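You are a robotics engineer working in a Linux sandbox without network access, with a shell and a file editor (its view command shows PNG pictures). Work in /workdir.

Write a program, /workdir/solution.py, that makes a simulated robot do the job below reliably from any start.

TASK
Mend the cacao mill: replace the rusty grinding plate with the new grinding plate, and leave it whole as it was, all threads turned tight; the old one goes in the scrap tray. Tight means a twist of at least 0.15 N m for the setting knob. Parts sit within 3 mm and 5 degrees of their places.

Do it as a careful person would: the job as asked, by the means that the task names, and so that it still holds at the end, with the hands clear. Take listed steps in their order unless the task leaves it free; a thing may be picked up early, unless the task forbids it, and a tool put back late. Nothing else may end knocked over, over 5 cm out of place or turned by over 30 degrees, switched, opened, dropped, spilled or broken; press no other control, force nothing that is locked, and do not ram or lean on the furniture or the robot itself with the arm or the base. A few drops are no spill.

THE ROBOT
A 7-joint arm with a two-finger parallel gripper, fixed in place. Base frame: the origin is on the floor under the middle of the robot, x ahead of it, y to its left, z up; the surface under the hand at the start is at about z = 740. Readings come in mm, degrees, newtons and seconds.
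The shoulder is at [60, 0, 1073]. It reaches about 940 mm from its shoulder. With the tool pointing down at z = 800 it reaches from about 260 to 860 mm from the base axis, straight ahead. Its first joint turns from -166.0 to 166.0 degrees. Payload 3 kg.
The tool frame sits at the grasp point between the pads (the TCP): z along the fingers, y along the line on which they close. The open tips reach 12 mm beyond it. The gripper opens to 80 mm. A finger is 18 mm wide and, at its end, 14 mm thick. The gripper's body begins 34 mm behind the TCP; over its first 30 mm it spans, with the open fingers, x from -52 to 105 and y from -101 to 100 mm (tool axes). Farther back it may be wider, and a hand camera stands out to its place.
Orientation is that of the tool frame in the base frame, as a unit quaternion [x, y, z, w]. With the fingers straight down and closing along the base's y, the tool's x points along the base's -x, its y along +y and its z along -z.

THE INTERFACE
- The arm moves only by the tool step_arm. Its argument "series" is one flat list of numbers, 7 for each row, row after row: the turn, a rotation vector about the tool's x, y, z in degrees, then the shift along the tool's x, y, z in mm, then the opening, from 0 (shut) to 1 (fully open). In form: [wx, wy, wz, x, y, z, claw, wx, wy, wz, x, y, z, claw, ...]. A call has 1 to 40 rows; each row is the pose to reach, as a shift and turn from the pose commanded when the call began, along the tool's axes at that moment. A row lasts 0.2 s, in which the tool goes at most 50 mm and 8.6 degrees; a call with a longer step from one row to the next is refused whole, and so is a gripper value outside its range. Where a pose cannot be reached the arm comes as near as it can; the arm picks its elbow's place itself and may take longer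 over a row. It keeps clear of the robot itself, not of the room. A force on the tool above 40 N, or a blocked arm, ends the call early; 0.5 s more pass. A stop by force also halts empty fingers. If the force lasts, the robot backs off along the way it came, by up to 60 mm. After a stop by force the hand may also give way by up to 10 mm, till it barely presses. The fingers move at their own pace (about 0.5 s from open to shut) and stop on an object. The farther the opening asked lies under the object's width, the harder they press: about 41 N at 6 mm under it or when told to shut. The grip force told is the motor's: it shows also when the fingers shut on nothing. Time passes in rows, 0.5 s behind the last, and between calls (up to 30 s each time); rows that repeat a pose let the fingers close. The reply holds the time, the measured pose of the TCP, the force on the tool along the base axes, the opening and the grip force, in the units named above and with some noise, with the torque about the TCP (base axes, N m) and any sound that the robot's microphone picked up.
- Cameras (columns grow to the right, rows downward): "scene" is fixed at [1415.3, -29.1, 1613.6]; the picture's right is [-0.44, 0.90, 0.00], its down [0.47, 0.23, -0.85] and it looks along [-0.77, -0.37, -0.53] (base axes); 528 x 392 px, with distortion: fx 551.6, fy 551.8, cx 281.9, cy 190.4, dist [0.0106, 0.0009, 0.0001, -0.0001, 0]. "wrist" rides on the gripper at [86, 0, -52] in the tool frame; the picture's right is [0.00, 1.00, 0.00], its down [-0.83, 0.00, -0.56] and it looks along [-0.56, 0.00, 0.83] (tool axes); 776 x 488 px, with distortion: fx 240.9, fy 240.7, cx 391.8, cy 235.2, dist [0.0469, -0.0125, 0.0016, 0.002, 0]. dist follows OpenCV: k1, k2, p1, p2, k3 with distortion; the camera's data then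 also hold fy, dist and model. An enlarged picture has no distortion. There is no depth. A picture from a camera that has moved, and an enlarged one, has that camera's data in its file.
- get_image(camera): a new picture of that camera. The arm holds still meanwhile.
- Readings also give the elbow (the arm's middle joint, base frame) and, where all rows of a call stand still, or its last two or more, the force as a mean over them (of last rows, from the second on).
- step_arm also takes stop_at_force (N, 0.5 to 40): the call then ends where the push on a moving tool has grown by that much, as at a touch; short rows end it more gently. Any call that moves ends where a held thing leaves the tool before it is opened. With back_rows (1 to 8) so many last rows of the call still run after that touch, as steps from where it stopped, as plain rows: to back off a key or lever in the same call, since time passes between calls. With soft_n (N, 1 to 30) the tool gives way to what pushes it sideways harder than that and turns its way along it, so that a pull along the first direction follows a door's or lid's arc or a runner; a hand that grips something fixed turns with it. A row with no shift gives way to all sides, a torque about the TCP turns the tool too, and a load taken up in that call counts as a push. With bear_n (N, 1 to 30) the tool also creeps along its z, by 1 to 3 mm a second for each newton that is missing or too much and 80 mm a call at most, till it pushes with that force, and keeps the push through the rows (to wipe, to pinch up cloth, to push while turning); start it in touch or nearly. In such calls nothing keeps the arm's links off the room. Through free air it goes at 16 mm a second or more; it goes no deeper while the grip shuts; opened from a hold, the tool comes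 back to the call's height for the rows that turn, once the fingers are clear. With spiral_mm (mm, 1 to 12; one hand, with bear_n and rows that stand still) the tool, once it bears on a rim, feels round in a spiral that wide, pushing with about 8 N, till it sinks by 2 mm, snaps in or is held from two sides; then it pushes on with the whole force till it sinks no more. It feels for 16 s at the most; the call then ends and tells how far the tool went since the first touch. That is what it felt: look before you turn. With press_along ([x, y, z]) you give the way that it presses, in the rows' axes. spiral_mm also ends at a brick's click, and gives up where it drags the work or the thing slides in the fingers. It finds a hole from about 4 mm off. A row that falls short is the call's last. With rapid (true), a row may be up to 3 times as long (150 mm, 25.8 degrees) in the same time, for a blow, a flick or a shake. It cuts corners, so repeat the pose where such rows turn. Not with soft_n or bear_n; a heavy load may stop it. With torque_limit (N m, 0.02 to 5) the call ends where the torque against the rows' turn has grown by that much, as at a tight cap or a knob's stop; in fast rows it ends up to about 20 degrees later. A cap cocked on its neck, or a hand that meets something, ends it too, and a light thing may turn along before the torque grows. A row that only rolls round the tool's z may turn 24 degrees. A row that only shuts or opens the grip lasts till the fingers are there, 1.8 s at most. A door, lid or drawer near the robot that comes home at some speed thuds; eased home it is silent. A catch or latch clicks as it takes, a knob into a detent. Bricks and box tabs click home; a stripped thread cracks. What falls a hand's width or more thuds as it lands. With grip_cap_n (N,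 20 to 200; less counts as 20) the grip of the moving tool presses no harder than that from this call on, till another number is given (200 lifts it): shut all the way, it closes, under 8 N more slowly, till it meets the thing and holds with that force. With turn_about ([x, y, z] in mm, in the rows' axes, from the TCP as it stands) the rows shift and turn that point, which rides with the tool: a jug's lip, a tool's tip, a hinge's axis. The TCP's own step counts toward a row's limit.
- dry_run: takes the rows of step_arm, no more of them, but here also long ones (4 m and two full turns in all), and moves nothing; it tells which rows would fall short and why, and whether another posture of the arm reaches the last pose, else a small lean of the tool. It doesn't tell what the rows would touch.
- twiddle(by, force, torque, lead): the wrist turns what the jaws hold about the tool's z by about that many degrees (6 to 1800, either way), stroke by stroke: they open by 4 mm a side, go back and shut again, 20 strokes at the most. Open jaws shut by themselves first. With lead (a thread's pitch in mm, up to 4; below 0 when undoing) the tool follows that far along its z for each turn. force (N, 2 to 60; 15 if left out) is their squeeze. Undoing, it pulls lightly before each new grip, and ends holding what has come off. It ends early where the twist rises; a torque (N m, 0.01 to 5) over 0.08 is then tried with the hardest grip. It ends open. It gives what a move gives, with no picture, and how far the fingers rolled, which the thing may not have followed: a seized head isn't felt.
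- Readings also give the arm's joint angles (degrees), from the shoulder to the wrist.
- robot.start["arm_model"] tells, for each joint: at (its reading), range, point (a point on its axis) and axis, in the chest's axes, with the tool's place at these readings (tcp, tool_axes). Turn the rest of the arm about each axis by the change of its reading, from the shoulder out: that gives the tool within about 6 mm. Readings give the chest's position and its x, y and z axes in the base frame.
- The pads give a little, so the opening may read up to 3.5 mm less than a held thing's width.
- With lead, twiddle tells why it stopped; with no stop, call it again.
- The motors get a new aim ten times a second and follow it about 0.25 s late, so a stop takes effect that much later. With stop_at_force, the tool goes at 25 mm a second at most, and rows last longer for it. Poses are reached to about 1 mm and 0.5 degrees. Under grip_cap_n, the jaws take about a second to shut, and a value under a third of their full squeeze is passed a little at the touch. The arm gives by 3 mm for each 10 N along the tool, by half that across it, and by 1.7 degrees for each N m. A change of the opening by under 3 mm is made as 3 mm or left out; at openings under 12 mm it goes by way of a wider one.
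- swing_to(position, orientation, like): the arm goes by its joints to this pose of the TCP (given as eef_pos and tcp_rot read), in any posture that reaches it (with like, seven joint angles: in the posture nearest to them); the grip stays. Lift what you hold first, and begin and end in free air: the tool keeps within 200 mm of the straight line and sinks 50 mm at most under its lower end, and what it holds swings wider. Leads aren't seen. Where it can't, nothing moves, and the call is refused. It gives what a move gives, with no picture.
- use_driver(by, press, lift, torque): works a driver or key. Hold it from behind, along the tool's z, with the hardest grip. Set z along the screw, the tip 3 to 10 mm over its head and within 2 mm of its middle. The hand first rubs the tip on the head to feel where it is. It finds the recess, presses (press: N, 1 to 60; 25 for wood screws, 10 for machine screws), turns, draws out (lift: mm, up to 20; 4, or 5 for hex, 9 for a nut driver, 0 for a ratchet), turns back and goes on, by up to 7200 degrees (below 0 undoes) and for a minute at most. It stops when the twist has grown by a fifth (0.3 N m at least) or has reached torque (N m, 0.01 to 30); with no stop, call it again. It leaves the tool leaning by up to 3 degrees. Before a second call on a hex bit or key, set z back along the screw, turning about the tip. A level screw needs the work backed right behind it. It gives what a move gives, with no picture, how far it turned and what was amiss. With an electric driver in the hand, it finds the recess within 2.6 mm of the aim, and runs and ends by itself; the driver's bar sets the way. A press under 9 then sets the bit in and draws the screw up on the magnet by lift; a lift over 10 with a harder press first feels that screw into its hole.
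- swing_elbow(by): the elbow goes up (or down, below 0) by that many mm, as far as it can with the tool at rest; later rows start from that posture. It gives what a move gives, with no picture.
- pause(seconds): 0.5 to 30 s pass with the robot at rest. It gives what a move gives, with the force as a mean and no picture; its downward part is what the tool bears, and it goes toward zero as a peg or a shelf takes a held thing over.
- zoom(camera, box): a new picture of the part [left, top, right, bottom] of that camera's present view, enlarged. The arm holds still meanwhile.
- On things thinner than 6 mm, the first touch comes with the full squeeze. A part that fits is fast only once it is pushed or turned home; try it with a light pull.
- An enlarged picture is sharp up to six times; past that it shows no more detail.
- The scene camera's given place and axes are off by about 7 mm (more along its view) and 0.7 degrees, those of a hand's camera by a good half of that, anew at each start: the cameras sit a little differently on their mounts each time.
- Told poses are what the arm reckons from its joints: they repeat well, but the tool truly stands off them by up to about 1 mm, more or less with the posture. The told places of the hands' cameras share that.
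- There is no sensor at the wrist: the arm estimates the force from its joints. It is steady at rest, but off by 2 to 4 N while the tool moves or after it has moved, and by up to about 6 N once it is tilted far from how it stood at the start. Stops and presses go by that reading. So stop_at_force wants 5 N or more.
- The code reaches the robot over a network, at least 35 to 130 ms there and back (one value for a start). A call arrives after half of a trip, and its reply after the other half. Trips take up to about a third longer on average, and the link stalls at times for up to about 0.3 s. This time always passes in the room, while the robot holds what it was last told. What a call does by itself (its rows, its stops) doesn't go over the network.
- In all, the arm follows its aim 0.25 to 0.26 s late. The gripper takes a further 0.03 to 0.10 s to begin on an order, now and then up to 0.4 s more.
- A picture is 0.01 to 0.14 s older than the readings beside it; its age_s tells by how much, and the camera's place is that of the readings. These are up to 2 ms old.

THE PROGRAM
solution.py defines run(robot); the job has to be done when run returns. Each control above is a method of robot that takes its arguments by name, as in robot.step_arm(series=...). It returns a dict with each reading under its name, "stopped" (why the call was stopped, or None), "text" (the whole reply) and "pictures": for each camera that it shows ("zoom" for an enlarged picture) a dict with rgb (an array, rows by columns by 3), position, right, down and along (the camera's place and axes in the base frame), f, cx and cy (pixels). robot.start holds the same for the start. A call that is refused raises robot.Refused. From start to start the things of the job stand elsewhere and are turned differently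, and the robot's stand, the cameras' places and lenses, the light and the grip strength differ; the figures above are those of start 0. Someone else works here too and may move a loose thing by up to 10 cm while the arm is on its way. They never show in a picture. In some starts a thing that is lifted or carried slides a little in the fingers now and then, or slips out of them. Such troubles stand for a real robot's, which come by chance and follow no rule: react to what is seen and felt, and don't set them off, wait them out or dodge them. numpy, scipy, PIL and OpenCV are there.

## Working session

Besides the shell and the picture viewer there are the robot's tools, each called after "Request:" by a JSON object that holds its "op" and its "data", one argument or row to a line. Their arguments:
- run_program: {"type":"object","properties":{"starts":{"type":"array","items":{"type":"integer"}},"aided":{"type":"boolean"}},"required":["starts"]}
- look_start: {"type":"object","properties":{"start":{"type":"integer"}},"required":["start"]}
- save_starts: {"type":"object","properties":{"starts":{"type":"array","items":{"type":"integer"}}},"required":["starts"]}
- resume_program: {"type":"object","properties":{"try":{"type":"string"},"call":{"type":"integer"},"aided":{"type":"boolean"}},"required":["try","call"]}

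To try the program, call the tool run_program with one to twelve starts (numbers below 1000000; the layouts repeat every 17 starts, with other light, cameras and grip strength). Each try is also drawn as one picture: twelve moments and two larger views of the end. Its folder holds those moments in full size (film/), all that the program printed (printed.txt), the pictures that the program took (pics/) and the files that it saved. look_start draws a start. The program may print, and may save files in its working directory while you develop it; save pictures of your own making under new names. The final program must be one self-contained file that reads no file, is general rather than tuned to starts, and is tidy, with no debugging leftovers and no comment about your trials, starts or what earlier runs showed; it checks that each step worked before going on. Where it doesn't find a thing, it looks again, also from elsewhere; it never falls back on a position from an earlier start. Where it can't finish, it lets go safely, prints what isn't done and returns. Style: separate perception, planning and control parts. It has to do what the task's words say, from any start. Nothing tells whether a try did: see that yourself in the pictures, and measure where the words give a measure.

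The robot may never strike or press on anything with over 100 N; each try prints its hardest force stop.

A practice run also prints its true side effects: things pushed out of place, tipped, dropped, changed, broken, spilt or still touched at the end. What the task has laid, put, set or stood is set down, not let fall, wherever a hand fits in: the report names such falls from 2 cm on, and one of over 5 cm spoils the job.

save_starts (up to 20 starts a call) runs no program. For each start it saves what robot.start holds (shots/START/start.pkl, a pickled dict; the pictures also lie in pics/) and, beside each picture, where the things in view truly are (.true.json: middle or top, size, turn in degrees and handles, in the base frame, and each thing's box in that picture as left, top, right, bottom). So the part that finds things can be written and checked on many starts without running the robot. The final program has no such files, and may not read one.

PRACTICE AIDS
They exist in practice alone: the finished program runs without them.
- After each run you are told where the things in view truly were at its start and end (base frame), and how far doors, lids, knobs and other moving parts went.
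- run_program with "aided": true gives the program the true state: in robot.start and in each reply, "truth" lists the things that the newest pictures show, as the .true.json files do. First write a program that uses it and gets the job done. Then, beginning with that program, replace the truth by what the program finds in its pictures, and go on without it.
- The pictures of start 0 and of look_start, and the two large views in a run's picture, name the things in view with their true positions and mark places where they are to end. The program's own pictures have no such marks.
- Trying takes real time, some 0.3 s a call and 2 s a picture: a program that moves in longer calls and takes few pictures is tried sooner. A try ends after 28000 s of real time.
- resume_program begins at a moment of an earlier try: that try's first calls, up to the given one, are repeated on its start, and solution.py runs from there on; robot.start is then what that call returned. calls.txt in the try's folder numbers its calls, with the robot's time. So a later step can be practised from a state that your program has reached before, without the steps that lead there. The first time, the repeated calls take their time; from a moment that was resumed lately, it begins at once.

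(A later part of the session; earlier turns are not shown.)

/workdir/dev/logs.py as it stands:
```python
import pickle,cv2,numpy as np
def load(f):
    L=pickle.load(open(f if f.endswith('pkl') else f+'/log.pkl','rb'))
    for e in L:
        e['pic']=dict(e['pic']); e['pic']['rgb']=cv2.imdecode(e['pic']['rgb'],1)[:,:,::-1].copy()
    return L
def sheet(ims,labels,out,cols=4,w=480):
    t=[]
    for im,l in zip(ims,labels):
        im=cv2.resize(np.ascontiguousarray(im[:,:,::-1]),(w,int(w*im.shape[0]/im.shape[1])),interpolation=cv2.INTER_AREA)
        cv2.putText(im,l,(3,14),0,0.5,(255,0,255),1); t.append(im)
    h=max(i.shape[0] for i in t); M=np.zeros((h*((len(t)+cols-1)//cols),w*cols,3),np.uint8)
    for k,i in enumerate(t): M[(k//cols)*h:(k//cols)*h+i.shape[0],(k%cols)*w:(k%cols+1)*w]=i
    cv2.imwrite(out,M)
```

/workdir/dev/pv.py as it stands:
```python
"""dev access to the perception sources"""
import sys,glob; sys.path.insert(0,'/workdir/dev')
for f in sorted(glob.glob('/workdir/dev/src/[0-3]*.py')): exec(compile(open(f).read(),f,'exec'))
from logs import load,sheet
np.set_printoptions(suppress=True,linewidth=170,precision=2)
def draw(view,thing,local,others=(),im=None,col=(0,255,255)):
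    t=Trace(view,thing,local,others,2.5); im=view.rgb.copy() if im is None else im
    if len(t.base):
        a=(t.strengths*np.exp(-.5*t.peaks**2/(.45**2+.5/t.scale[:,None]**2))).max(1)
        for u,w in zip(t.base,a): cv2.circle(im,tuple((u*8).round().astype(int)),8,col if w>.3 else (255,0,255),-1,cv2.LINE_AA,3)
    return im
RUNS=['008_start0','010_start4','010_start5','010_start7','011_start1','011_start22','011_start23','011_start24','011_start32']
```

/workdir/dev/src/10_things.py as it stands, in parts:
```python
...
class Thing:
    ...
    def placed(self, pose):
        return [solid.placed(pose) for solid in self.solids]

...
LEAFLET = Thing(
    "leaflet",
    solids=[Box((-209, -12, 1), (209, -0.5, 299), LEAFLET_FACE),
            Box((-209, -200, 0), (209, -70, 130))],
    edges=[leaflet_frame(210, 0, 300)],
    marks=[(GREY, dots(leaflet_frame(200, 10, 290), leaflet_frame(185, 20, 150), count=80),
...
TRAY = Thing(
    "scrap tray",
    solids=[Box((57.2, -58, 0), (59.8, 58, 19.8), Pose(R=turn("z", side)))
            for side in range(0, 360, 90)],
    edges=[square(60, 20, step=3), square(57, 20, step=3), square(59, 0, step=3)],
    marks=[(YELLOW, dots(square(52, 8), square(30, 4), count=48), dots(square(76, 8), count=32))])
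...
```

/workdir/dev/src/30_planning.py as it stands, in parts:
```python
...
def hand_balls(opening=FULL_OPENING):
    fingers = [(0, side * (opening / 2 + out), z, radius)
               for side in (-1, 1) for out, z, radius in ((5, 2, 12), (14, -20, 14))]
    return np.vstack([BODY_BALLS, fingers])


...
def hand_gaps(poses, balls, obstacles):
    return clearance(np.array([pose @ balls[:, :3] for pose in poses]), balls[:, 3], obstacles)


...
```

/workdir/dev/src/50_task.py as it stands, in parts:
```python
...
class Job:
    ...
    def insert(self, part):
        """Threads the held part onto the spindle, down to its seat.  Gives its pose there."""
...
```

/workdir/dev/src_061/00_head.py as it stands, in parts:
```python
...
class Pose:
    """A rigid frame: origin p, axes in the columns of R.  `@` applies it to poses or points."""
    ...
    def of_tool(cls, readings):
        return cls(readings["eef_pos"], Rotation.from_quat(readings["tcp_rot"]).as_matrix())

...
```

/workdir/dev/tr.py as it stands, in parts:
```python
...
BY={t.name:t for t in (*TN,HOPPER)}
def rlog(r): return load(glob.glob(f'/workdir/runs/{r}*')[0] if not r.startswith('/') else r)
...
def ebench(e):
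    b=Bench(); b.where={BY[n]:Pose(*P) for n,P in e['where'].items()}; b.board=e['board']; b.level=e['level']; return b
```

Request:
{"op": "run_program", "data": {
  "starts": [510,511,513,514,515,516,518,519,520,521,523,525],
  "aided": true
}}

```text
start 510: the program ran to its end; ended at 811 s after 377 calls; force stops 0; side effects: none; picture: runs/063_start510/film.png
truly, at the start (base frame, mm): grinding plate middle [469.0, -557.0, 760.0], turned -30.0 degrees; mill runner middle [605.0, -467.0, 851.0], turned 180.0 degrees; copper hopper middle [605.0, -467.0, 850.0], turned 180.0 degrees; mill crank middle [565.0, -467.0, 898.0], turned 180.0 degrees; setting knob middle [605.0, -467.0, 905.0], turned -180.0 degrees; rusty grinding plate middle [605.0, -467.0, 806.0], turned 180.0 degrees; scrap top [325.0, -427.0, 756.0], turned -180.0 degrees; folded teal t-shirt middle [32.0, -413.0, 771.0], turned -179.0 degrees; folded white t-shirt middle [35.0, -411.0, 750.0], turned 179.0 degrees
truly, at the end (base frame, mm): grinding plate middle [606.0, -466.0, 806.0], turned 0.0 degrees; mill runner middle [606.0, -467.0, 851.0], turned -178.0 degrees; copper hopper middle [606.0, -466.0, 850.0], turned -178.0 degrees; mill crank middle [567.0, -467.0, 899.0], turned -180.0 degrees; setting knob middle [605.0, -467.0, 904.0], turned -169.0 degrees; rusty grinding plate middle [321.0, -447.0, 764.0], turned 173.0 degrees; scrap top [328.0, -436.0, 756.0], turned -179.0 degrees; cacao mill stand middle [605.0, -467.0, 830.0], turned 180.0 degrees; cacao mill work board middle [605.0, -427.0, 746.0], turned -180.0 degrees; scrap tray middle [328.0, -436.0, 762.0], turned -179.0 degrees
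Done: find the mill, the tray and the new plate
Done: unscrew the setting knob
Done: take off the crank
Done: take off the runner and hopper
Done: put the rusty plate in the scrap tray
Done: fit the new plate
Done: fit the runner and hopper
Done: fit the crank
Done: screw the setting knob tight
Done: see that the rusty plate is still in the tray

start 511: the program ran to its end; ended at 922 s after 429 calls; force stops 0; side effects: none; picture: runs/063_start511/film.png
truly, at the start (base frame, mm): grinding plate middle [638.0, 185.0, 755.0], turned -44.0 degrees; mill runner middle [783.0, 95.0, 851.0], turned 90.0 degrees; copper hopper middle [783.0, 95.0, 850.0], turned 90.0 degrees; mill crank middle [783.0, 135.0, 898.0], turned 90.0 degrees; setting knob middle [783.0, 95.0, 905.0], turned 90.0 degrees; rusty grinding plate middle [783.0, 95.0, 806.0], turned 90.0 degrees; scrap top [823.0, 375.0, 756.0], turned 90.0 degrees; leaflet middle [469.0, 210.0, 873.0], turned 91.0 degrees
truly, at the end (base frame, mm): grinding plate middle [784.0, 96.0, 806.0], turned -91.0 degrees; mill runner middle [783.0, 96.0, 851.0], turned 92.0 degrees; copper hopper middle [783.0, 96.0, 850.0], turned 92.0 degrees; mill crank middle [783.0, 135.0, 899.0], turned 90.0 degrees; setting knob middle [783.0, 95.0, 904.0], turned 77.0 degrees; rusty grinding plate middle [810.0, 376.0, 764.0], turned -140.0 degrees; scrap top [823.0, 375.0, 756.0], turned 90.0 degrees; cacao mill stand middle [783.0, 95.0, 830.0], turned 90.0 degrees; cacao mill work board middle [823.0, 95.0, 746.0], turned 90.0 degrees; leaflet middle [469.0, 210.0, 873.0], turned 91.0 degrees
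Done: find the mill, the tray and the new plate
Done: unscrew the setting knob
Done: take off the crank
Done: take off the runner and hopper
Setback: the rusty plate needs a new grip to reach the tray
Done: put the rusty plate in the scrap tray
Done: fit the new plate
Done: fit the runner and hopper
Done: fit the crank
Done: screw the setting knob tight
Done: see that the rusty plate is still in the tray

start 513: the program ran to its end; ended at 823 s after 376 calls; force stops 0; side effects: none; picture: runs/063_start513/film.png
truly, at the start (base frame, mm): grinding plate middle [693.0, 25.0, 760.0], turned 136.0 degrees; mill runner middle [793.0, 133.0, 851.0], turned -135.0 degrees; copper hopper middle [793.0, 133.0, 850.0], turned -135.0 degrees; mill crank middle [765.0, 105.0, 898.0], turned -135.0 degrees; setting knob middle [793.0, 133.0, 905.0], turned -135.0 degrees; rusty grinding plate middle [793.0, 133.0, 806.0], turned -135.0 degrees; scrap top [567.0, -37.0, 756.0], turned -135.0 degrees; folded teal t-shirt middle [350.0, -234.0, 771.0], turned -134.0 degrees; yellow t-shirt middle [537.0, -397.0, 768.0], its own corners (two of the hem, then the upper outer ends) [[505.0, -339.0, 742.0], [464.0, -421.0, 742.0], [466.0, -462.0, 741.0], [564.0, -307.0, 741.0]], the middle of its top edge [592.0, -482.0, 742.0], 20% lying open; folded white t-shirt middle [351.0, -230.0, 750.0], turned -136.0 degrees
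truly, at the end (base frame, mm): grinding plate middle [793.0, 134.0, 806.0], turned 135.0 degrees; mill runner middle [793.0, 133.0, 851.0], turned -132.0 degrees; copper hopper middle [792.0, 134.0, 850.0], turned -132.0 degrees; mill crank middle [765.0, 105.0, 899.0], turned -134.0 degrees; setting knob middle [793.0, 133.0, 904.0], turned -107.0 degrees; rusty grinding plate middle [578.0, -24.0, 764.0], turned 170.0 degrees; scrap top [567.0, -37.0, 756.0], turned -135.0 degrees; cacao mill stand middle [793.0, 133.0, 830.0], turned -135.0 degrees; cacao mill work board middle [765.0, 161.0, 746.0], turned -135.0 degrees; leaflet middle [899.0, -109.0, 873.0], turned -136.0 degrees
Done: find the mill, the tray and the new plate
Done: unscrew the setting knob
Done: take off the crank
Done: take off the runner and hopper
Done: put the rusty plate in the scrap tray
Done: fit the new plate
Done: fit the runner and hopper
Done: fit the crank
Done: screw the setting knob tight
Done: see that the rusty plate is still in the tray

start 514: the program ran to its end; ended at 786 s after 366 calls; force stops 0; side effects: none; picture: runs/063_start514/film.png
truly, at the start (base frame, mm): grinding plate middle [668.0, 47.0, 760.0], turned 168.0 degrees; mill runner middle [793.0, 133.0, 851.0], turned -135.0 degrees; copper hopper middle [793.0, 133.0, 850.0], turned -135.0 degrees; mill crank middle [765.0, 105.0, 898.0], turned -135.0 degrees; setting knob middle [793.0, 133.0, 905.0], turned -135.0 degrees; rusty grinding plate middle [793.0, 133.0, 806.0], turned -135.0 degrees; scrap top [726.0, -101.0, 756.0], turned 172.0 degrees
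truly, at the end (base frame, mm): grinding plate middle [793.0, 133.0, 806.0], turned 135.0 degrees; mill runner middle [793.0, 133.0, 851.0], turned -134.0 degrees; copper hopper middle [793.0, 133.0, 850.0], turned -134.0 degrees; mill crank middle [765.0, 106.0, 899.0], turned -136.0 degrees; setting knob middle [793.0, 133.0, 904.0], turned -104.0 degrees; rusty grinding plate middle [728.0, -85.0, 764.0], turned -140.0 degrees; scrap top [726.0, -101.0, 756.0], turned 172.0 degrees; cacao mill stand middle [793.0, 133.0, 830.0], turned -135.0 degrees; cacao mill work board middle [765.0, 161.0, 746.0], turned -135.0 degrees; scrap tray middle [726.0, -101.0, 762.0], turned 172.0 degrees
Done: find the mill, the tray and the new plate
Done: unscrew the setting knob
Done: take off the crank
Done: take off the runner and hopper
Done: put the rusty plate in the scrap tray
Done: fit the new plate
Done: fit the runner and hopper
Done: fit the crank
Done: screw the setting knob tight
Done: see that the rusty plate is still in the tray

start 515: the program ran to its end; ended at 991 s after 502 calls; force stops 0; side effects: none; picture: runs/063_start515/film.png
truly, at the start (base frame, mm): grinding plate middle [650.0, 492.0, 758.0], turned 13.0 degrees; mill runner middle [517.0, 655.0, 851.0], turned -90.0 degrees; copper hopper middle [517.0, 655.0, 850.0], turned -90.0 degrees; mill crank middle [517.0, 615.0, 898.0], turned -90.0 degrees; setting knob middle [517.0, 655.0, 905.0], turned -90.0 degrees; rusty grinding plate middle [517.0, 655.0, 806.0], turned -90.0 degrees; scrap top [477.0, 375.0, 756.0], turned -90.0 degrees; scrap tray middle [477.0, 375.0, 762.0], turned -90.0 degrees; folded teal t-shirt middle [463.0, 82.0, 771.0], turned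 -89.0 degrees; folded white t-shirt middle [461.0, 85.0, 750.0], turned -91.0 degrees; yellow t-shirt middle [710.0, 99.0, 768.0], its own corners (two of the hem, then the upper outer ends) [[647.0, 117.0, 742.0], [676.0, 30.0, 742.0], [706.0, 3.0, 741.0], [666.0, 181.0, 741.0]], the middle of its top edge [810.0, 78.0, 742.0], 20% lying open
truly, at the end (base frame, mm): grinding plate middle [522.0, 647.0, 806.0], turned -5.0 degrees; mill runner middle [522.0, 647.0, 851.0], turned -93.0 degrees; copper hopper middle [522.0, 647.0, 850.0], turned -93.0 degrees; mill crank middle [519.0, 608.0, 899.0], turned -95.0 degrees; setting knob middle [522.0, 648.0, 904.0], turned -59.0 degrees; rusty grinding plate middle [478.0, 391.0, 764.0], turned -171.0 degrees; scrap top [477.0, 375.0, 756.0], turned -90.0 degrees; cacao mill stand middle [522.0, 648.0, 830.0], turned -95.0 degrees; cacao mill work board middle [477.0, 655.0, 746.0], turned -90.0 degrees; scrap tray middle [477.0, 375.0, 762.0], turned -90.0 degrees
Done: find the mill, the tray and the new plate
Done: unscrew the setting knob
Done: take off the crank
Done: take off the runner and hopper
Done: put the rusty plate in the scrap tray
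Done: fit the new plate
Done: fit the runner and hopper
Done: fit the crank
Setback: the setting knob slipped out of the fingers
Done: screw the setting knob tight
Done: see that the rusty plate is still in the tray

start 516: the program ran to its end; ended at 788 s after 358 calls; force stops 0; side effects: none; picture: runs/063_start516/film.png
truly, at the start (base frame, mm): grinding plate middle [462.0, 527.0, 760.0], turned -168.0 degrees; mill runner middle [699.0, 409.0, 851.0], turned 135.0 degrees; copper hopper middle [699.0, 409.0, 850.0], turned 135.0 degrees; mill crank middle [670.0, 437.0, 898.0], turned 135.0 degrees; setting knob middle [699.0, 409.0, 905.0], turned 135.0 degrees; rusty grinding plate middle [699.0, 409.0, 806.0], turned 135.0 degrees; scrap top [529.0, 635.0, 756.0], turned 135.0 degrees; yellow t-shirt middle [169.0, 665.0, 768.0], its own corners (two of the hem, then the upper outer ends) [[227.0, 697.0, 742.0], [145.0, 738.0, 742.0], [104.0, 736.0, 741.0], [258.0, 638.0, 741.0]], the middle of its top edge [84.0, 610.0, 742.0], 20% lying open
truly, at the end (base frame, mm): grinding plate middle [699.0, 409.0, 806.0], turned -45.0 degrees; mill runner middle [698.0, 409.0, 851.0], turned 136.0 degrees; copper hopper middle [698.0, 409.0, 850.0], turned 136.0 degrees; mill crank middle [671.0, 437.0, 899.0], turned 134.0 degrees; setting knob middle [699.0, 409.0, 904.0], turned -49.0 degrees; rusty grinding plate middle [518.0, 647.0, 764.0], turned 160.0 degrees; scrap top [529.0, 635.0, 756.0], turned 135.0 degrees; cacao mill stand middle [699.0, 409.0, 830.0], turned 135.0 degrees; cacao mill work board middle [727.0, 437.0, 746.0], turned 135.0 degrees; leaflet middle [479.0, 147.0, 873.0], turned 143.0 degrees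; scrap tray middle [529.0, 635.0, 762.0], turned 135.0 degrees
Done: find the mill, the tray and the new plate
Done: unscrew the setting knob
Done: take off the crank
Done: take off the runner and hopper
Done: put the rusty plate in the scrap tray
Done: fit the new plate
Done: fit the runner and hopper
Done: fit the crank
Done: screw the setting knob tight
Done: see that the rusty plate is still in the tray

start 518: the program ran to its end; ended at 949 s after 458 calls; force stops 0; side effects: none; picture: runs/063_start518/film.png
truly, at the start (base frame, mm): grinding plate middle [370.0, 575.0, 760.0], turned 169.0 degrees; mill runner middle [150.0, 652.0, 851.0], turned -45.0 degrees; copper hopper middle [150.0, 652.0, 850.0], turned -45.0 degrees; mill crank middle [178.0, 624.0, 898.0], turned -45.0 degrees; setting knob middle [150.0, 652.0, 905.0], turned -45.0 degrees; rusty grinding plate middle [150.0, 652.0, 806.0], turned -45.0 degrees; scrap top [320.0, 426.0, 756.0], turned -45.0 degrees; scrap tray middle [320.0, 426.0, 762.0], turned -45.0 degrees; folded teal t-shirt middle [517.0, 209.0, 771.0], turned -44.0 degrees
truly, at the end (base frame, mm): grinding plate middle [150.0, 653.0, 806.0], turned -135.0 degrees; mill runner middle [150.0, 653.0, 851.0], turned -44.0 degrees; copper hopper middle [150.0, 652.0, 850.0], turned -44.0 degrees; mill crank middle [178.0, 625.0, 899.0], turned -46.0 degrees; setting knob middle [150.0, 652.0, 904.0], turned -75.0 degrees; rusty grinding plate middle [308.0, 439.0, 764.0], turned -50.0 degrees; scrap top [320.0, 426.0, 756.0], turned -45.0 degrees; cacao mill stand middle [150.0, 652.0, 830.0], turned -45.0 degrees; cacao mill work board middle [122.0, 624.0, 746.0], turned -45.0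 degrees; scrap tray middle [320.0, 426.0, 762.0], turned -45.0 degrees
Done: find the mill, the tray and the new plate
Done: unscrew the setting knob
Done: take off the crank
Done: take off the runner and hopper
Done: put the rusty plate in the scrap tray
Done: fit the new plate
Done: fit the runner and hopper
Done: fit the crank
Setback: the setting knob slipped out of the fingers
Done: screw the setting knob tight
Done: see that the rusty plate is still in the tray

start 519: the program ran to its end; ended at 864 s after 400 calls; force stops 0; side effects: none; picture: runs/063_start519/film.png
truly, at the start (base frame, mm): grinding plate middle [687.0, -93.0, 760.0], turned 46.0 degrees; mill runner middle [793.0, 133.0, 851.0], turned -135.0 degrees; copper hopper middle [793.0, 133.0, 850.0], turned -135.0 degrees; mill crank middle [765.0, 105.0, 898.0], turned -135.0 degrees; setting knob middle [793.0, 133.0, 905.0], turned -135.0 degrees; rusty grinding plate middle [793.0, 133.0, 806.0], turned -135.0 degrees; scrap top [567.0, -37.0, 756.0], turned -135.0 degrees
truly, at the end (base frame, mm): grinding plate middle [794.0, 134.0, 806.0], turned 45.0 degrees; mill runner middle [793.0, 134.0, 851.0], turned -133.0 degrees; copper hopper middle [794.0, 134.0, 850.0], turned -133.0 degrees; mill crank middle [766.0, 106.0, 899.0], turned -135.0 degrees; setting knob middle [794.0, 133.0, 904.0], turned -105.0 degrees; rusty grinding plate middle [579.0, -25.0, 764.0], turned 170.0 degrees; scrap top [567.0, -37.0, 756.0], turned -135.0 degrees; cacao mill stand middle [794.0, 133.0, 830.0], turned -135.0 degrees; cacao mill work board middle [765.0, 161.0, 746.0], turned -135.0 degrees; leaflet middle [998.0, -9.0, 873.0], turned -137.0 degrees
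Done: find the mill, the tray and the new plate
Done: unscrew the setting knob
Done: take off the crank
Done: take off the runner and hopper
Setback: the rusty plate slipped out of the fingers
Done: put the rusty plate in the scrap tray
Done: fit the new plate
Done: fit the runner and hopper
Done: fit the crank
Done: screw the setting knob tight
Done: see that the rusty plate is still in the tray

start 520: the program ran to its end; ended at 957 s after 493 calls; force stops 0; side effects: none; picture: runs/063_start520/film.png
truly, at the start (base frame, mm): grinding plate middle [650.0, 174.0, 760.0], turned 161.0 degrees; mill runner middle [717.0, 305.0, 851.0], turned -90.0 degrees; copper hopper middle [717.0, 305.0, 850.0], turned -90.0 degrees; mill crank middle [717.0, 265.0, 898.0], turned -90.0 degrees; setting knob middle [717.0, 305.0, 905.0], turned -90.0 degrees; rusty grinding plate middle [717.0, 305.0, 806.0], turned -90.0 degrees; scrap top [764.0, 140.0, 756.0], turned 86.0 degrees
truly, at the end (base frame, mm): grinding plate middle [717.0, 304.0, 806.0], turned 180.0 degrees; mill runner middle [716.0, 305.0, 851.0], turned -87.0 degrees; copper hopper middle [716.0, 305.0, 850.0], turned -87.0 degrees; mill crank middle [717.0, 266.0, 899.0], turned -89.0 degrees; setting knob middle [717.0, 305.0, 904.0], turned 81.0 degrees; rusty grinding plate middle [765.0, 125.0, 764.0], turned 70.0 degrees; scrap top [764.0, 140.0, 756.0], turned 86.0 degrees; cacao mill stand middle [717.0, 305.0, 830.0], turned -90.0 degrees; cacao mill work board middle [677.0, 305.0, 746.0], turned -90.0 degrees; scrap tray middle [764.0, 140.0, 762.0], turned 86.0 degrees
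Done: find the mill, the tray and the new plate
Setback: the setting knob slipped out of the fingers
Done: unscrew the setting knob
Done: take off the crank
Setback: the runner slipped out of the fingers
Done: take off the runner and hopper
Done: put the rusty plate in the scrap tray
Setback: the new plate slipped out of the fingers
Done: fit the new plate
Done: fit the runner and hopper
Done: fit the crank
Done: screw the setting knob tight
Done: see that the rusty plate is still in the tray

start 521: the program ran to its end; ended at 804 s after 376 calls; force stops 0; side effects: none; picture: runs/063_start521/film.png
truly, at the start (base frame, mm): grinding plate middle [469.0, -568.0, 760.0], turned -136.0 degrees; mill runner middle [705.0, -467.0, 851.0], turned -180.0 degrees; copper hopper middle [705.0, -467.0, 850.0], turned -180.0 degrees; mill crank middle [665.0, -467.0, 898.0], turned -180.0 degrees; setting knob middle [705.0, -467.0, 905.0], turned -180.0 degrees; rusty grinding plate middle [705.0, -467.0, 806.0], turned -180.0 degrees; scrap top [425.0, -427.0, 756.0], turned -180.0 degrees; scrap tray middle [425.0, -427.0, 762.0], turned -180.0 degrees
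truly, at the end (base frame, mm): grinding plate middle [706.0, -467.0, 806.0], turned -90.0 degrees; mill runner middle [705.0, -467.0, 851.0], turned -178.0 degrees; copper hopper middle [705.0, -468.0, 850.0], turned -178.0 degrees; mill crank middle [666.0, -467.0, 899.0], turned 180.0 degrees; setting knob middle [705.0, -467.0, 904.0], turned 147.0 degrees; rusty grinding plate middle [441.0, -427.0, 764.0], turned 130.0 degrees; scrap top [425.0, -427.0, 756.0], turned -180.0 degrees; cacao mill stand middle [705.0, -467.0, 830.0], turned -180.0 degrees; cacao mill work board middle [705.0, -427.0, 746.0], turned -180.0 degrees; scrap tray middle [425.0, -427.0, 762.0], turned -180.0 degrees; leaflet middle [703.0, -780.0, 873.0], turned 168.0 degrees
Done: find the mill, the tray and the new plate
Done: unscrew the setting knob
Done: take off the crank
Done: take off the runner and hopper
Done: put the rusty plate in the scrap tray
Done: fit the new plate
Done: fit the runner and hopper
Done: fit the crank
Done: screw the setting knob tight
Done: see that the rusty plate is still in the tray

start 523: the program ran to its end; ended at 810 s after 377 calls; force stops 0; side effects: none; picture: runs/063_start523/film.png
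truly, at the start (base frame, mm): grinding plate middle [438.0, -428.0, 760.0], turned -122.0 degrees; mill runner middle [605.0, -467.0, 851.0], turned -180.0 degrees; copper hopper middle [605.0, -467.0, 850.0], turned -180.0 degrees; mill crank middle [565.0, -467.0, 898.0], turned -180.0 degrees; setting knob middle [605.0, -467.0, 905.0], turned -180.0 degrees; rusty grinding plate middle [605.0, -467.0, 806.0], turned -180.0 degrees; scrap top [415.0, -580.0, 756.0], turned -151.0 degrees
truly, at the end (base frame, mm): grinding plate middle [606.0, -467.0, 806.0], turned -1.0 degrees; mill runner middle [605.0, -467.0, 851.0], turned -178.0 degrees; copper hopper middle [605.0, -468.0, 850.0], turned -178.0 degrees; mill crank middle [566.0, -467.0, 899.0], turned 180.0 degrees; setting knob middle [605.0, -467.0, 904.0], turned -154.0 degrees; rusty grinding plate middle [430.0, -573.0, 764.0], turned -170.0 degrees; scrap top [415.0, -580.0, 756.0], turned -151.0 degrees; cacao mill stand middle [605.0, -467.0, 830.0], turned -180.0 degrees; cacao mill work board middle [605.0, -427.0, 746.0], turned -180.0 degrees; scrap tray middle [415.0, -580.0, 762.0], turned -151.0 degrees
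Done: find the mill, the tray and the new plate
Done: unscrew the setting knob
Done: take off the crank
Done: take off the runner and hopper
Done: put the rusty plate in the scrap tray
Done: fit the new plate
Done: fit the runner and hopper
Done: fit the crank
Done: screw the setting knob tight
Done: see that the rusty plate is still in the tray

start 525: the program ran to its end; ended at 792 s after 362 calls; force stops 0; side effects: none; picture: runs/063_start525/film.png
truly, at the start (base frame, mm): grinding plate middle [570.0, -486.0, 760.0], turned 84.0 degrees; mill runner middle [705.0, -467.0, 851.0], turned -180.0 degrees; copper hopper middle [705.0, -467.0, 850.0], turned -180.0 degrees; mill crank middle [665.0, -467.0, 898.0], turned -180.0 degrees; setting knob middle [705.0, -467.0, 905.0], turned -180.0 degrees; rusty grinding plate middle [705.0, -467.0, 806.0], turned -180.0 degrees; scrap top [425.0, -427.0, 756.0], turned -180.0 degrees; folded teal t-shirt middle [132.0, -413.0, 771.0], turned -179.0 degrees; folded white t-shirt middle [135.0, -411.0, 750.0], turned 179.0 degrees
truly, at the end (base frame, mm): grinding plate middle [706.0, -467.0, 806.0], turned 90.0 degrees; mill runner middle [705.0, -467.0, 851.0], turned -178.0 degrees; copper hopper middle [706.0, -467.0, 850.0], turned -178.0 degrees; mill crank middle [666.0, -467.0, 899.0], turned 180.0 degrees; setting knob middle [705.0, -467.0, 904.0], turned 149.0 degrees; rusty grinding plate middle [427.0, -442.0, 764.0], turned 20.0 degrees; scrap top [425.0, -427.0, 756.0], turned -180.0 degrees; cacao mill stand middle [705.0, -467.0, 830.0], turned -180.0 degrees; cacao mill work board middle [705.0, -427.0, 746.0], turned -180.0 degrees; leaflet middle [652.0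, -743.0, 873.0], turned 175.0 degrees; scrap tray middle [425.0, -427.0, 762.0], turned -180.0 degrees
Done: find the mill, the tray and the new plate
Done: unscrew the setting knob
Done: take off the crank
Done: take off the runner and hopper
Done: put the rusty plate in the scrap tray
Done: fit the new plate
Done: fit the runner and hopper
Done: fit the crank
Done: screw the setting knob tight
Done: see that the rusty plate is still in the tray
```

```bash
cd /workdir; grep -n -A22 'FETCH rusty' runs/063_start510/trace.txt | cut -c1-200; echo ------; grep -n -A70 'FETCH setting knob' runs/063_start515/trace.txt | tail -75 | grep -v twiddle | cut -c1-200
```

```text
73: 392.8 FETCH rusty plate
74- 397.8   at [ 605.8 -467.   937.5] [ 44. -42.  -1.] q [-21.  46. -14.  74. -32.  73. -64.] gap 114
75- 397.8   measure rusty plate err [1.1 0.7 2.1] yaw 0.1 tilt 0/0 sup 0.78 #47
76- 403.4   feel True [ 0.6  0.1 -0.1] [ 1.1  0.  -1.2]
77- 408.2   measure rusty plate err [1.1 0.2 1.3] yaw 0.0 tilt 0/0 sup 0.83 #48
78- 414.8   shut 55.7 [ 0.4  2.5 -0.4]
79- 419.2   held rusty plate err [-0.2  0.5  0.6] yaw -0.3 tilt 2/0 ('slid', array([-0.,  0.,  1.]), 1.7) sup 0.86 #49
80- 424.3   at [ 326.9 -429.   817.8] [  5. -40.  -0.] q [-27.  32. -22. 118. -24.  59. -36.] gap 104
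81- 424.3   measure scrap tray err [ 1.2  0.1 -0. ] yaw 0.1 tilt 0/0 sup 0.64 #50
82- 424.3   held rusty plate err [ 0.6  0.  -0.2] yaw 0.4 tilt 0/2 ('slid', array([-0.3,  0. ,  0.1]), 0.2) sup 0.81 #51
83- 429.4   feel False [-0.3 -0.6 16.6] [ 1.1  1.6 -2.4]
84- 432.5   measure rusty plate err [ 1.  -0.1  0.6] yaw -0.2 tilt 0/0 sup 0.86 #52
85- 432.5 FETCH new plate
86- 439.4   at [ 470.3 -556.8  815.3] [-149.  -42.   -0.] q [-49.  50. -18.  86.  64.  67.  50.] gap 117
87- 439.4   measure new plate err [ 0.4 -0.1  1.5] yaw 0.2 tilt 0/0 sup 0.86 #53
88- 443.7   feel True [0.2 0.5 0.1] [-3.7  0.1 -1.9]
89- 448.6   measure new plate err [0.6 0.1 1.4] yaw 0.3 tilt 0/0 sup 0.75 #54
90- 451.4   shut 55.1 [-5.2 -0.4 -1.2]
91- 453.6   held new plate err [-0.7 -0.4  1.2] yaw 0.3 tilt 0/0 ('slid', array([-1.5, -0. , -0.3]), 0.0) sup 0.81 #55
92- 453.6 INSERT new plate
93- 458.2   at [ 606.  -465.4  938.8] [-120.  -42.    0.] q [-41.  50. -15.  66.  49.  87.  54.] gap 115
94- 458.2   measure mill's stand err [ 1.  -0.6  0.2] yaw 0.1 tilt 0/0 sup 0.70 #56
95- 458.2   held new plate err [ 0.5 -0.6  0.9] yaw 0.1 tilt 0/0 ('slid', array([0., 0., 0.]), 0.1) sup 0.86 #57
------
151- 628.4   measure setting knob NONE true [378.0, 612.0, 764.0] yaw -122.0 tilt 180 sup 0.06 #83
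152- 628.4   measure setting knob NONE true [378.0, 612.0, 764.0] yaw -122.0 tilt 180 sup 0.13 #84
153- 628.4   measure setting knob NONE true [378.0, 612.0, 764.0] yaw -122.0 tilt 180 sup 0.04 #85
154- 628.4   fallen {'any_way': True} setting knob err [0.1 0.6 0.8] yaw -0.0 tilt 178/180 sup 0.60 #86
155: 628.4 FETCH setting knob
156- 641.0   at [378.  613.1 813.5] [145. -48.   0.] q [ 70.  56.   6.  74. -51.  78. -47.] gap 104
157- 641.0   fallen {} setting knob err [-0.9  0.9  1.6] yaw -0.0 tilt 174/180 sup 0.78 #87
158- 645.1   feel True [-0.4 -0.4 -0. ] [0.8 0.1 2.8]
159- 651.7   shut 28.0 [ 0.8 -0.7  2.8]
160- 653.9   held setting knob err [-2.1  1.2  1.9] yaw 0.0 tilt 170/180 ('slid', array([-0.8,  0. , -0.9]), 3.8) sup 0.81 #88
161- 653.9 PARK 
162- 658.0   at [351.2 540.7 811.5] [145.  30.   1.] q [ 11.  49.  47. 112.  -7.  35. -92.] gap 64
163- 658.0   NOT BARE sup 0.00 #89
164- 661.4   at [351.2 340.5 811.2] [145.  30.   0.] q [ -21.   36.   57.  142.   -4.   30. -108.] gap 113
165- 661.4   NOT BARE sup 0.00 #90
166- 664.9   at [596.8 303.8 810.8] [100.  30.   1.] q [-16.  44.  42. 116.   5.  26. -89.] gap 132
167- 664.9   held setting knob err [ 0.1 -1.4  3. ] yaw -0.0 tilt 92/102 ('slid', array([ 0.7, -0. , -0.6]), 0.0) sup 0.77 #92
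168- 671.4   feel False [ 0.7 -0.2 21.5] [-3.9  1.4  1.1]
169- 674.6 FIND setting knob
170- 674.6   measure setting knob NONE true [593.0, 303.0, 765.0] yaw -169.0 tilt 90 sup 0.22 #94
171- 674.6   measure setting knob NONE true [593.0, 303.0, 765.0] yaw -169.0 tilt 90 sup 0.37 #95
172- 674.6   measure setting knob NONE true [593.0, 303.0, 765.0] yaw -169.0 tilt 90 sup 0.12 #96
173- 674.6   measure setting knob NONE true [593.0, 303.0, 765.0] yaw -169.0 tilt 90 sup 0.35 #97
174- 674.6   fallen {'any_way': True} setting knob err [-0.5  4.6 -3. ] yaw -0.0 tilt 102/90 sup 0.63 #98
175- 685.3   at [591.5 316.4 808.1] [ 95. -42.  -0.] q [ 39.  47.   1.  88. -36.  75. -36.] gap 64
176- 685.3   fallen {} setting knob err [-0.2  1.4  1.4] yaw 0.0 tilt 89/90 sup 0.61 #99
177- 688.3   at [590.8 313.3 814.2] [102. -39.   0.] q [ 38.  43.   2.  95. -39.  68. -40.] gap 77
178- 688.3   fallen {} setting knob err [-0.2  1.9  1.4] yaw -0.0 tilt 86/90 sup 0.53 #100
179- 692.4   feel True [-0.1  0.3  0.4] [2.5 0.9 1.5]
180- 699.0   shut 26.4 [1.4 0.7 1.1]
181- 701.1   held setting knob err [-1.   2.  -1.1] yaw 0.0 tilt 86/90 ('slid', array([-2.1,  0. ,  1. ]), 0.0) sup 0.54 #101
182- 701.1 PARK 
183- 705.0   at [578.3 498.2 822. ] [102.  30.  -1.] q [  7.  53.  38.  98.  -3.  25. -69.] gap 99
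184- 705.0   held setting knob err [0.2 1.3 1.5] yaw -0.0 tilt 22/21 ('slid', array([ 1.6,  0. , -0.4]), 4.1) sup 0.63 #103
185- 712.2   feel False [ 0.3 -0.2 16.9] [-0.8  0.3  1.9]
186- 715.5 FIND setting knob
187- 715.5   measure setting knob err [ 1.2 -0.4  1.1] yaw -0.0 tilt 0/0 sup 0.73 #105
188- 718.6   at [580.8 492.5 819. ] [102.   5.  -0.] q [ 26.  49.  20.  87. -15.  44. -52.] gap 55
189- 718.6   fallen {} setting knob err [1.  0.9 0.6] yaw 0.0 tilt 1/0 sup 0.68 #106
190- 722.7   feel True [-0.1 -0.  -0.8] [ 0.5 -0.5  0.4]
191- 728.2   shut 26.4 [ 0.3 -0.   0.2]
192- 730.4   held setting knob err [0.3 0.7 1.4] yaw -0.0 tilt 1/0 ('slid', array([ 0. ,  0. , -0.9]), 0.0) sup 0.75 #107
193- 730.4 PARK 
194- 732.3   at [577.7 495.7 818. ] [102.   5.   1.] q [ 26.  49.  20.  87. -15.  45. -52.] gap 52
195- 732.3   held setting knob err [-0.4  0.6  1.8] yaw 0.0 tilt 0/0 ('slid', array([ 0.,  0., -0.]), 0.0) sup 0.75 #109
196- 737.6   feel False [ 0.3  0.6 16.8] [-0.6  1.7 -0.5]
197- 740.8   measure setting knob err [ 0.3 -0.4  1.3] yaw 0.0 tilt 0/0 sup 0.66 #110
198- 742.6   at [578.1 494.9 819.3] [102.   0.  -0.] q [ 30.  49.  18.  84. -18.  49. -49.] gap 42
199- 742.6   measure setting knob err [ 0.2 -0.2  1.6] yaw -0.0 tilt 0/0 sup 0.67 #111
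200- 746.7   feel True [-0.5  0.1  0.1] [-0.5  0.6 -0.8]
201- 747.7   measure setting knob err [ 0.1 -0.4  1.4] yaw 0.0 tilt 0/0 sup 0.69 #112
202- 754.9   shut 26.4 [ 0.4  0.2 -0.2]
203- 757.1   held setting knob err [-0.2  0.9  1. ] yaw -0.0 tilt 0/0 ('slid', array([-1.1,  0. , -0.2]), 0.0) sup 0.73 #113
204- 757.1 INSERT setting knob
205- 762.0   at [519.3 654.8 959. ] [90.  0.  0.] q [ 49.  66.  18.  32. -16.  84. -32.] gap 144
206- 762.0   measure mill's stand err [0.4 1.4 0.5] yaw -0.3 tilt 0/0 sup 0.70 #114
207- 762.0   held setting knob err [0.2 1.1 1.1] yaw 0.0 tilt 0/0 ('slid', array([-0.1, -0. ,  0.1]), 0.0) sup 0.75 #115
208- 771.0   feel False [-1.   0.6  5.4] [-2.7  3.2  0.7]
209- 777.0   measure setting knob err [0.5 0.8 1.5] yaw 0.0 tilt 0/0 sup 0.72 #116
211- 808.0   measure setting knob err [0.7 0.8 1.7] yaw -0.0 tilt 0/0 sup 0.72 #117
213- 839.4   measure setting knob err [1.4 0.2 1.3] yaw 0.0 tilt 0/0 sup 0.73 #118
215- 870.0   measure setting knob err [1.6 0.4 2.1] yaw -0.0 tilt 0/0 sup 0.72 #119
217- 898.0   measure setting knob err [1.5 0.1 1.5] yaw 0.0 tilt 0/0 sup 0.71 #120
219- 928.9   measure setting knob err [0.2 0.9 1.2] yaw -0.0 tilt 0/0 sup 0.70 #121
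221- 960.2   measure setting knob err [0.9 0.2 1.5] yaw 0.0 tilt 0/0 sup 0.72 #122
223- 986.3   measure setting knob err [-0.2  0.3  2.2] yaw -0.0 tilt 0/0 sup 0.67 #123
224- 989.0   at [ 477.3  631.8 1109.5] [30. -0.  0.] q [54. 47.  5. 43. -4. 91. 28.] gap 286
225- 989.0   measure scrap tray err [ 1.   0.5 -0.3] yaw 0.1 tilt 0/0 sup 0.61 #124
```

```bash
cd /workdir; cat > /tmp/th.py <<'E'
import sys; sys.path.insert(0,'/workdir/dev')
from tr import *
np.set_printoptions(suppress=True,precision=0,linewidth=200)
d=glob.glob('/workdir/runs/%s*%s'%(sys.argv[1],sys.argv[2]))[0]; name=sys.argv[3]
st,rec=pickle.load(open(d+'/rec.pkl','rb')); last=None
for i,(n,k,r) in enumerate(rec):
    for t in r.get('truth',[]):
        if t['name']==name:
            c=(tuple(t['centre']),t['yaw'],t['tilt'])
            if c!=last: print(i,n,r.get('t'),c)
            last=c
E
python /tmp/th.py 063 510 'scrap tray'; python /tmp/th.py 063 515 'cacao mill stand'
```

```text
1 step_arm 7.7 ((325.0, -427.0, 762.0), -180.0, 0)
206 step_arm 451.4 ((328.0, -436.0, 762.0), -179.0, 0)
1 step_arm 8.2 ((517.0, 655.0, 830.0), -90.0, 0)
431 twiddle 801.9 ((518.0, 654.0, 830.0), -91.0, 0)
442 twiddle 833.2 ((518.0, 654.0, 830.0), -92.0, 0)
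453 twiddle 863.8 ((520.0, 651.0, 830.0), -94.0, 0)
461 twiddle 891.8 ((520.0, 651.0, 830.0), -93.0, 0)
472 twiddle 922.7 ((521.0, 650.0, 830.0), -94.0, 0)
494 twiddle 983.3 ((522.0, 648.0, 830.0), -95.0, 0)
```

```bash
cd /workdir; grep twiddle runs/063_start515/trace.txt | cut -c1-220; echo; grep twiddle runs/061_start430/trace.txt | cut -c1-220;  python /tmp/th.py 061 430 'cacao mill stand'; python /tmp/th.py 054 413 'cacao mill stand'; cat > /tmp/t510.py <<'E'
import sys; sys.path.insert(0,'/workdir/dev')
from tr import *
BY[LEAFLET.name]=LEAFLET
np.set_printoptions(suppress=True,precision=1,linewidth=200)
d=glob.glob('/workdir/runs/063*510')[0]
st,rec=pickle.load(open(d+'/rec.pkl','rb')); L=pickle.load(open(d+'/log.pkl','rb')); b=ebench(L[53])
for i,(n,k,r) in enumerate(rec):
    if 190<i<212:
        t=[t for t in r.get('truth',[]) if t['name']=='scrap tray']
        g=hand_gaps([Pose.of_tool(r)],hand_balls(r['opening']),TRAY.placed(b.where[TRAY]))[0] if 'eef_pos' in r else None
        print(i,n,r.get('t'),r.get('eef_pos'),r.get('ft_force'),r.get('opening'),t and (t[0]['centre'],t[0]['yaw']),g)
cv2.imwrite('/tmp/a.png',np.vstack([L[k]['pic']['rgb'][:,:,::-1] for k in (52,54)]))
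E
python /tmp/t510.py
```

```text
 107.4   twiddle -360  [516.5 654.8 916.3] [1.4 1.3 0.4] [  44.   66.   26.   41.  -24.   77. -133.]
 139.6   twiddle -360  [516.7 654.7 916.8] [ 0.8  0.2 -0.3] [  45.   64.   25.   43.  -23.   76. -134.]
 175.2   twiddle -360  [517.5 655.5 918.4] [ 1.2  1.  -0. ] [  45.   65.   24.   41.  -22.   77. -135.]
 210.3   twiddle -360  [517.1 655.2 920.3] [-1.5  3.  -0.7] [  46.   65.   23.   41.  -22.   77. -134.]
 244.7   twiddle -360  [517.4 655.5 921.8] [-0.2  0.5 -1.6] [  46.   64.   23.   42.  -22.   77. -134.]
 280.0   twiddle -360  [517.1 655.9 922.8] [-0.6  0.3 -0.3] [  46.   66.   23.   39.  -21.   78. -135.]
 301.0   twiddle -360 it has come off its thread and is still held [517.1 655.3 928.8] [0.5 1.  0.5] [  44.   66.   29.   39.  -26.   79. -193.]
 801.9   twiddle 360  [517.8 654.2 922.2] [ 2.3  2.4 -1.3] [53. 62.  4. 43. -4. 75. 51.]
 833.2   twiddle 360  [519.1 653.1 921.1] [ 1.2  2.  -0.6] [54. 62.  2. 43. -2. 75. 51.]
 863.8   twiddle 360  [520.6 650.1 921.3] [ 2.   1.6 -1.6] [54. 61.  2. 45. -2. 74. 50.]
 891.8   twiddle 360  [519.7 650.1 917.4] [2.8 0.6 0.8] [54. 61.  1. 45. -1. 74. 50.]
 922.7   twiddle 360  [516.6 648.8 917.7] [2.1 2.5 0.4] [54. 59.  1. 49. -1. 72. 50.]
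 953.9   twiddle 360  [519.1 647.5 917. ] [ 2.   2.5 -0.6] [54. 60.  1. 47. -1. 73. 50.]
 983.3   twiddle 360 the twist at the wrist rose to the torque asked for [521.  648.  914.5] [ 0.3  1.4 -0.4] [54. 61.  2. 46. -1. 73. 46.]

 222.1   twiddle -360  [517.4 654.9 914.9] [-0.5 -1.6 -0.1] [  46.   64.   21.   44.  -19.   75. -134.]
 255.8   twiddle -360  [517.5 655.  916.6] [ 0.2 -0.3  0.2] [  46.   64.   22.   43.  -21.   76. -134.]
 292.1   twiddle -360  [517.2 654.9 917.2] [-0.5  1.1 -0.5] [  45.   64.   23.   44.  -21.   75. -134.]
 324.6   twiddle -360  [517.5 655.  918.9] [ 0.1 -1.1 -0.2] [  45.   64.   23.   43.  -21.   76. -134.]
 356.6   twiddle -360  [516.7 655.1 920.3] [ 0.3 -0.9  0.9] [  45.   64.   23.   42.  -21.   76. -134.]
 393.1   twiddle -360  [517.8 655.3 921.3] [-0.1 -0.2  0.5] [  45.   64.   24.   42.  -22.   76. -134.]
 414.5   twiddle -360 it has come off its thread and is still held [517.4 656.2 927.7] [ 0.4 -1.1  0.5] [  44.   66.   30.   40.  -27.   79. -193.]
1077.1   twiddle 360  [518.3 657.2 922.1] [-1.4 -2.2 -0.4] [54. 65.  3. 38. -3. 78. 51.]
1104.0   twiddle 360  [516.9 654.7 919.7] [ 0.2 -0.   1.2] [54. 62.  2. 42. -2. 75. 51.]
1135.3   twiddle 360  [516.8 653.8 918.2] [ 1.6 -0.7 -0.5] [54. 62.  2. 44. -2. 74. 51.]
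1166.1   twiddle 360  [515.4 652.5 920.3] [ 1.1 -0.3 -0.9] [54. 61.  2. 45. -1. 74. 51.]
1197.3   twiddle 360  [517.5 655.2 915.7] [-0.  -2.1 -0.3] [54. 63.  2. 43. -1. 74. 51.]
1225.5   twiddle 360  [512.5 653.6 913.7] [ 1.   1.  -0.7] [55. 61.  1. 46. -1. 73. 51.]
1255.4   twiddle 360 the twist at the wrist rose to the torque asked for [516.5 655.4 914.2] [-0.3 -0.8  0.4] [55. 62.  0. 44. -0. 74. 57.]
1 step_arm 6.5 ((517.0, 655.0, 830.0), -90.0, 0)
585 twiddle 1135.3 ((517.0, 654.0, 830.0), -90.0, 0)
615 twiddle 1225.5 ((516.0, 655.0, 830.0), -90.0, 0)
1 step_arm 8.0 ((517.0, 655.0, 830.0), -90.0, 0)
180 step_arm 416.4 ((517.0, 654.0, 830.0), -90.0, 0)
395 twiddle 812.9 ((517.0, 655.0, 830.0), -90.0, 0)
403 twiddle 840.6 ((517.0, 654.0, 830.0), -90.0, 0)
414 twiddle 877.4 ((517.0, 655.0, 830.0), -90.0, 0)
191 step_arm 430.9 [326.2, -427.5, 774.7] [1.8, 1.1, -0.9] 65.8 ([325.0, -427.0, 762.0], -180.0) 5.727392975054915
192 step_arm 432.5 [325.9, -427.7, 819.1] [0.4, 3.0, -2.1] 65.8 ([325.0, -427.0, 762.0], -180.0) 37.3250938483242
193 zoom None None None None ([325.0, -427.0, 762.0], -180.0) None
194 step_arm 437.4 [436.0, -526.4, 816.2] [-3.0, 0.5, -0.5] 79.7 ([325.0, -427.0, 762.0], -180.0) 37.31017862443534
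195 step_arm 439.4 [470.3, -556.8, 815.3] [-3.2, -1.2, -2.0] 79.7 ([325.0, -427.0, 762.0], -180.0) 65.22125433778854
196 zoom None None None None ([325.0, -427.0, 762.0], -180.0) None
197 step_arm 441.2 [469.9, -556.5, 794.9] [-2.3, -1.0, -0.8] 79.7 ([325.0, -427.0, 762.0], -180.0) 45.48696642010762
198 step_arm 443.7 [469.6, -556.6, 770.6] [-3.7, 0.1, -1.9] 79.7 ([325.0, -427.0, 762.0], -180.0) 22.8350335511371
199 step_arm 444.7 [469.7, -556.6, 770.6] [-3.7, -0.4, -1.6] 79.7 ([325.0, -427.0, 762.0], -180.0) 22.862395745621043
200 step_arm 445.7 [469.7, -556.6, 770.6] [-3.7, 0.1, -1.7] 79.7 ([325.0, -427.0, 762.0], -180.0) 22.862395745621043
201 step_arm 446.6 [469.7, -556.6, 770.6] [-3.6, 0.0, -1.7] 79.7 ([325.0, -427.0, 762.0], -180.0) 22.862395745621043
202 step_arm 447.6 [469.2, -557.6, 770.7] [-4.9, -0.3, -1.8] 79.7 ([325.0, -427.0, 762.0], -180.0) 22.43581677028834
203 step_arm 448.6 [469.2, -557.6, 770.7] [-4.8, -0.1, -2.0] 79.7 ([325.0, -427.0, 762.0], -180.0) 22.417111371331586
204 zoom None None None None ([325.0, -427.0, 762.0], -180.0) None
205 step_arm 449.8 [469.6, -556.5, 770.5] [-5.3, -0.6, -1.3] 79.7 ([325.0, -427.0, 762.0], -180.0) 22.661456134401114
206 step_arm 451.4 [469.5, -556.5, 770.4] [-5.4, -0.6, -1.4] 55.1 ([328.0, -436.0, 762.0], -179.0) 22.54452623853647
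207 step_arm 453.6 [469.5, -556.6, 815.0] [-3.4, 0.3, -3.5] 55.1 ([328.0, -436.0, 762.0], -179.0) 64.91443127176646
208 zoom None None None None ([328.0, -436.0, 762.0], -179.0) None
209 step_arm 458.2 [606.0, -465.4, 938.8] [-4.2, -1.2, -4.8] 55.1 ([328.0, -436.0, 762.0], -179.0) 222.956581865915
210 zoom None None None None ([328.0, -436.0, 762.0], -179.0) None
211 zoom None None None None ([328.0, -436.0, 762.0], -179.0) NoneTraceback (most recent call last):
  File "/tmp/t510.py", line 12, in <module>
    cv2.imwrite('/tmp/a.png',np.vstack([L[k]['pic']['rgb'][:,:,::-1] for k in (52,54)]))
                                        ~~~~~~~~~~~~~~~~~~^^^^^^^^^^
IndexError: too many indices for array: array is 1-dimensional, but 3 were indexed
```

```bash
cd /workdir; python /tmp/th.py 063 510 'rusty grinding plate' | tail -8; python /tmp/th.py 063 510 'grinding plate' | head -8; grep -c . runs/063_start510/calls.txt; sed -n 200,210p runs/063_start510/calls.txt | cut -c1-200; python - <<'E'
import sys; sys.path.insert(0,'/workdir/dev')
from tr import *
d=glob.glob('/workdir/runs/063*510')[0]
st,rec=pickle.load(open(d+'/rec.pkl','rb'))
print(rec[206][2]['text']); 
L=rlog(d); print(len(L),[ (i,e['tag']) for i,e in enumerate(L)][50:58])
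cv2.imwrite('/tmp/a.png',np.vstack([L[k]['pic']['rgb'][:,:,::-1] for k in (52,54)]))
E
```

```text
0 get_image None ((605.0, -467.0, 806.0), 180.0, 0)
49 twiddle 111.5 ((605.0, -467.0, 806.0), -180.0, 0)
182 step_arm 414.8 ((606.0, -467.0, 806.0), 180.0, 0)
183 step_arm 419.2 ((606.0, -467.0, 927.0), 180.0, 0)
185 step_arm 424.3 ((326.0, -429.0, 808.0), 140.0, 2)
188 step_arm 426.2 ((326.0, -427.0, 774.0), 140.0, 2)
189 step_arm 428.3 ((326.0, -427.0, 764.0), 140.0, 0)
206 step_arm 451.4 ((321.0, -447.0, 764.0), 173.0, 0)
0 get_image None ((469.0, -557.0, 760.0), -30.0, 0)
207 step_arm 453.6 ((469.0, -557.0, 804.0), -30.0, 0)
209 step_arm 458.2 ((606.0, -466.0, 928.0), 0.0, 0)
211 zoom None ((605.0, -466.0, 928.0), 0.0, 0)
212 step_arm 459.8 ((606.0, -467.0, 919.0), 0.0, 0)
215 step_arm 462.7 ((605.0, -467.0, 918.0), 0.0, 0)
216 step_arm 463.6 ((605.0, -467.0, 919.0), 0.0, 0)
217 step_arm 472.2 ((606.0, -466.0, 820.0), 0.0, 0)
377
200 444.7 s step_arm
201 445.7 s step_arm
202 446.6 s step_arm
203 447.6 s step_arm
204 448.6 s step_arm
205 448.7 s zoom
206 449.8 s step_arm
207 451.4 s step_arm
208 453.6 s step_arm
209 453.6 s zoom
210 458.2 s step_arm
t: 451.4
eef_pos: [469.5, -556.5, 770.4]
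tcp_rot: [0.902, 0.243, 0.344, -0.093]
ft_force: [-5.4, -0.6, -1.4]
mean force: [-5.22, -0.44, -1.25]
wrist_torque: [-0.13, -0.43, -0.43]
opening: 55.1
finger_force: 41.8
joint angles: [-49.8, 55.1, -16.2, 84.1, 65.2, 64.5, 47.9]
elbow: [239.1, -247.0, 1188.9]
joints allow a turn about the tool's z of: [70.0, -310.0]
chest position: [0.0, -0.1, 1073.0]
chest axes: [[1.0, 0.0, 0.0], [0.0, 1.0, 0.0], [0.0, 0.0, 1.0]]
92 [(50, 't424'), (51, 't424'), (52, 't432'), (53, 't439'), (54, 't449'), (55, 't454'), (56, 't458'), (57, 't458')]
```

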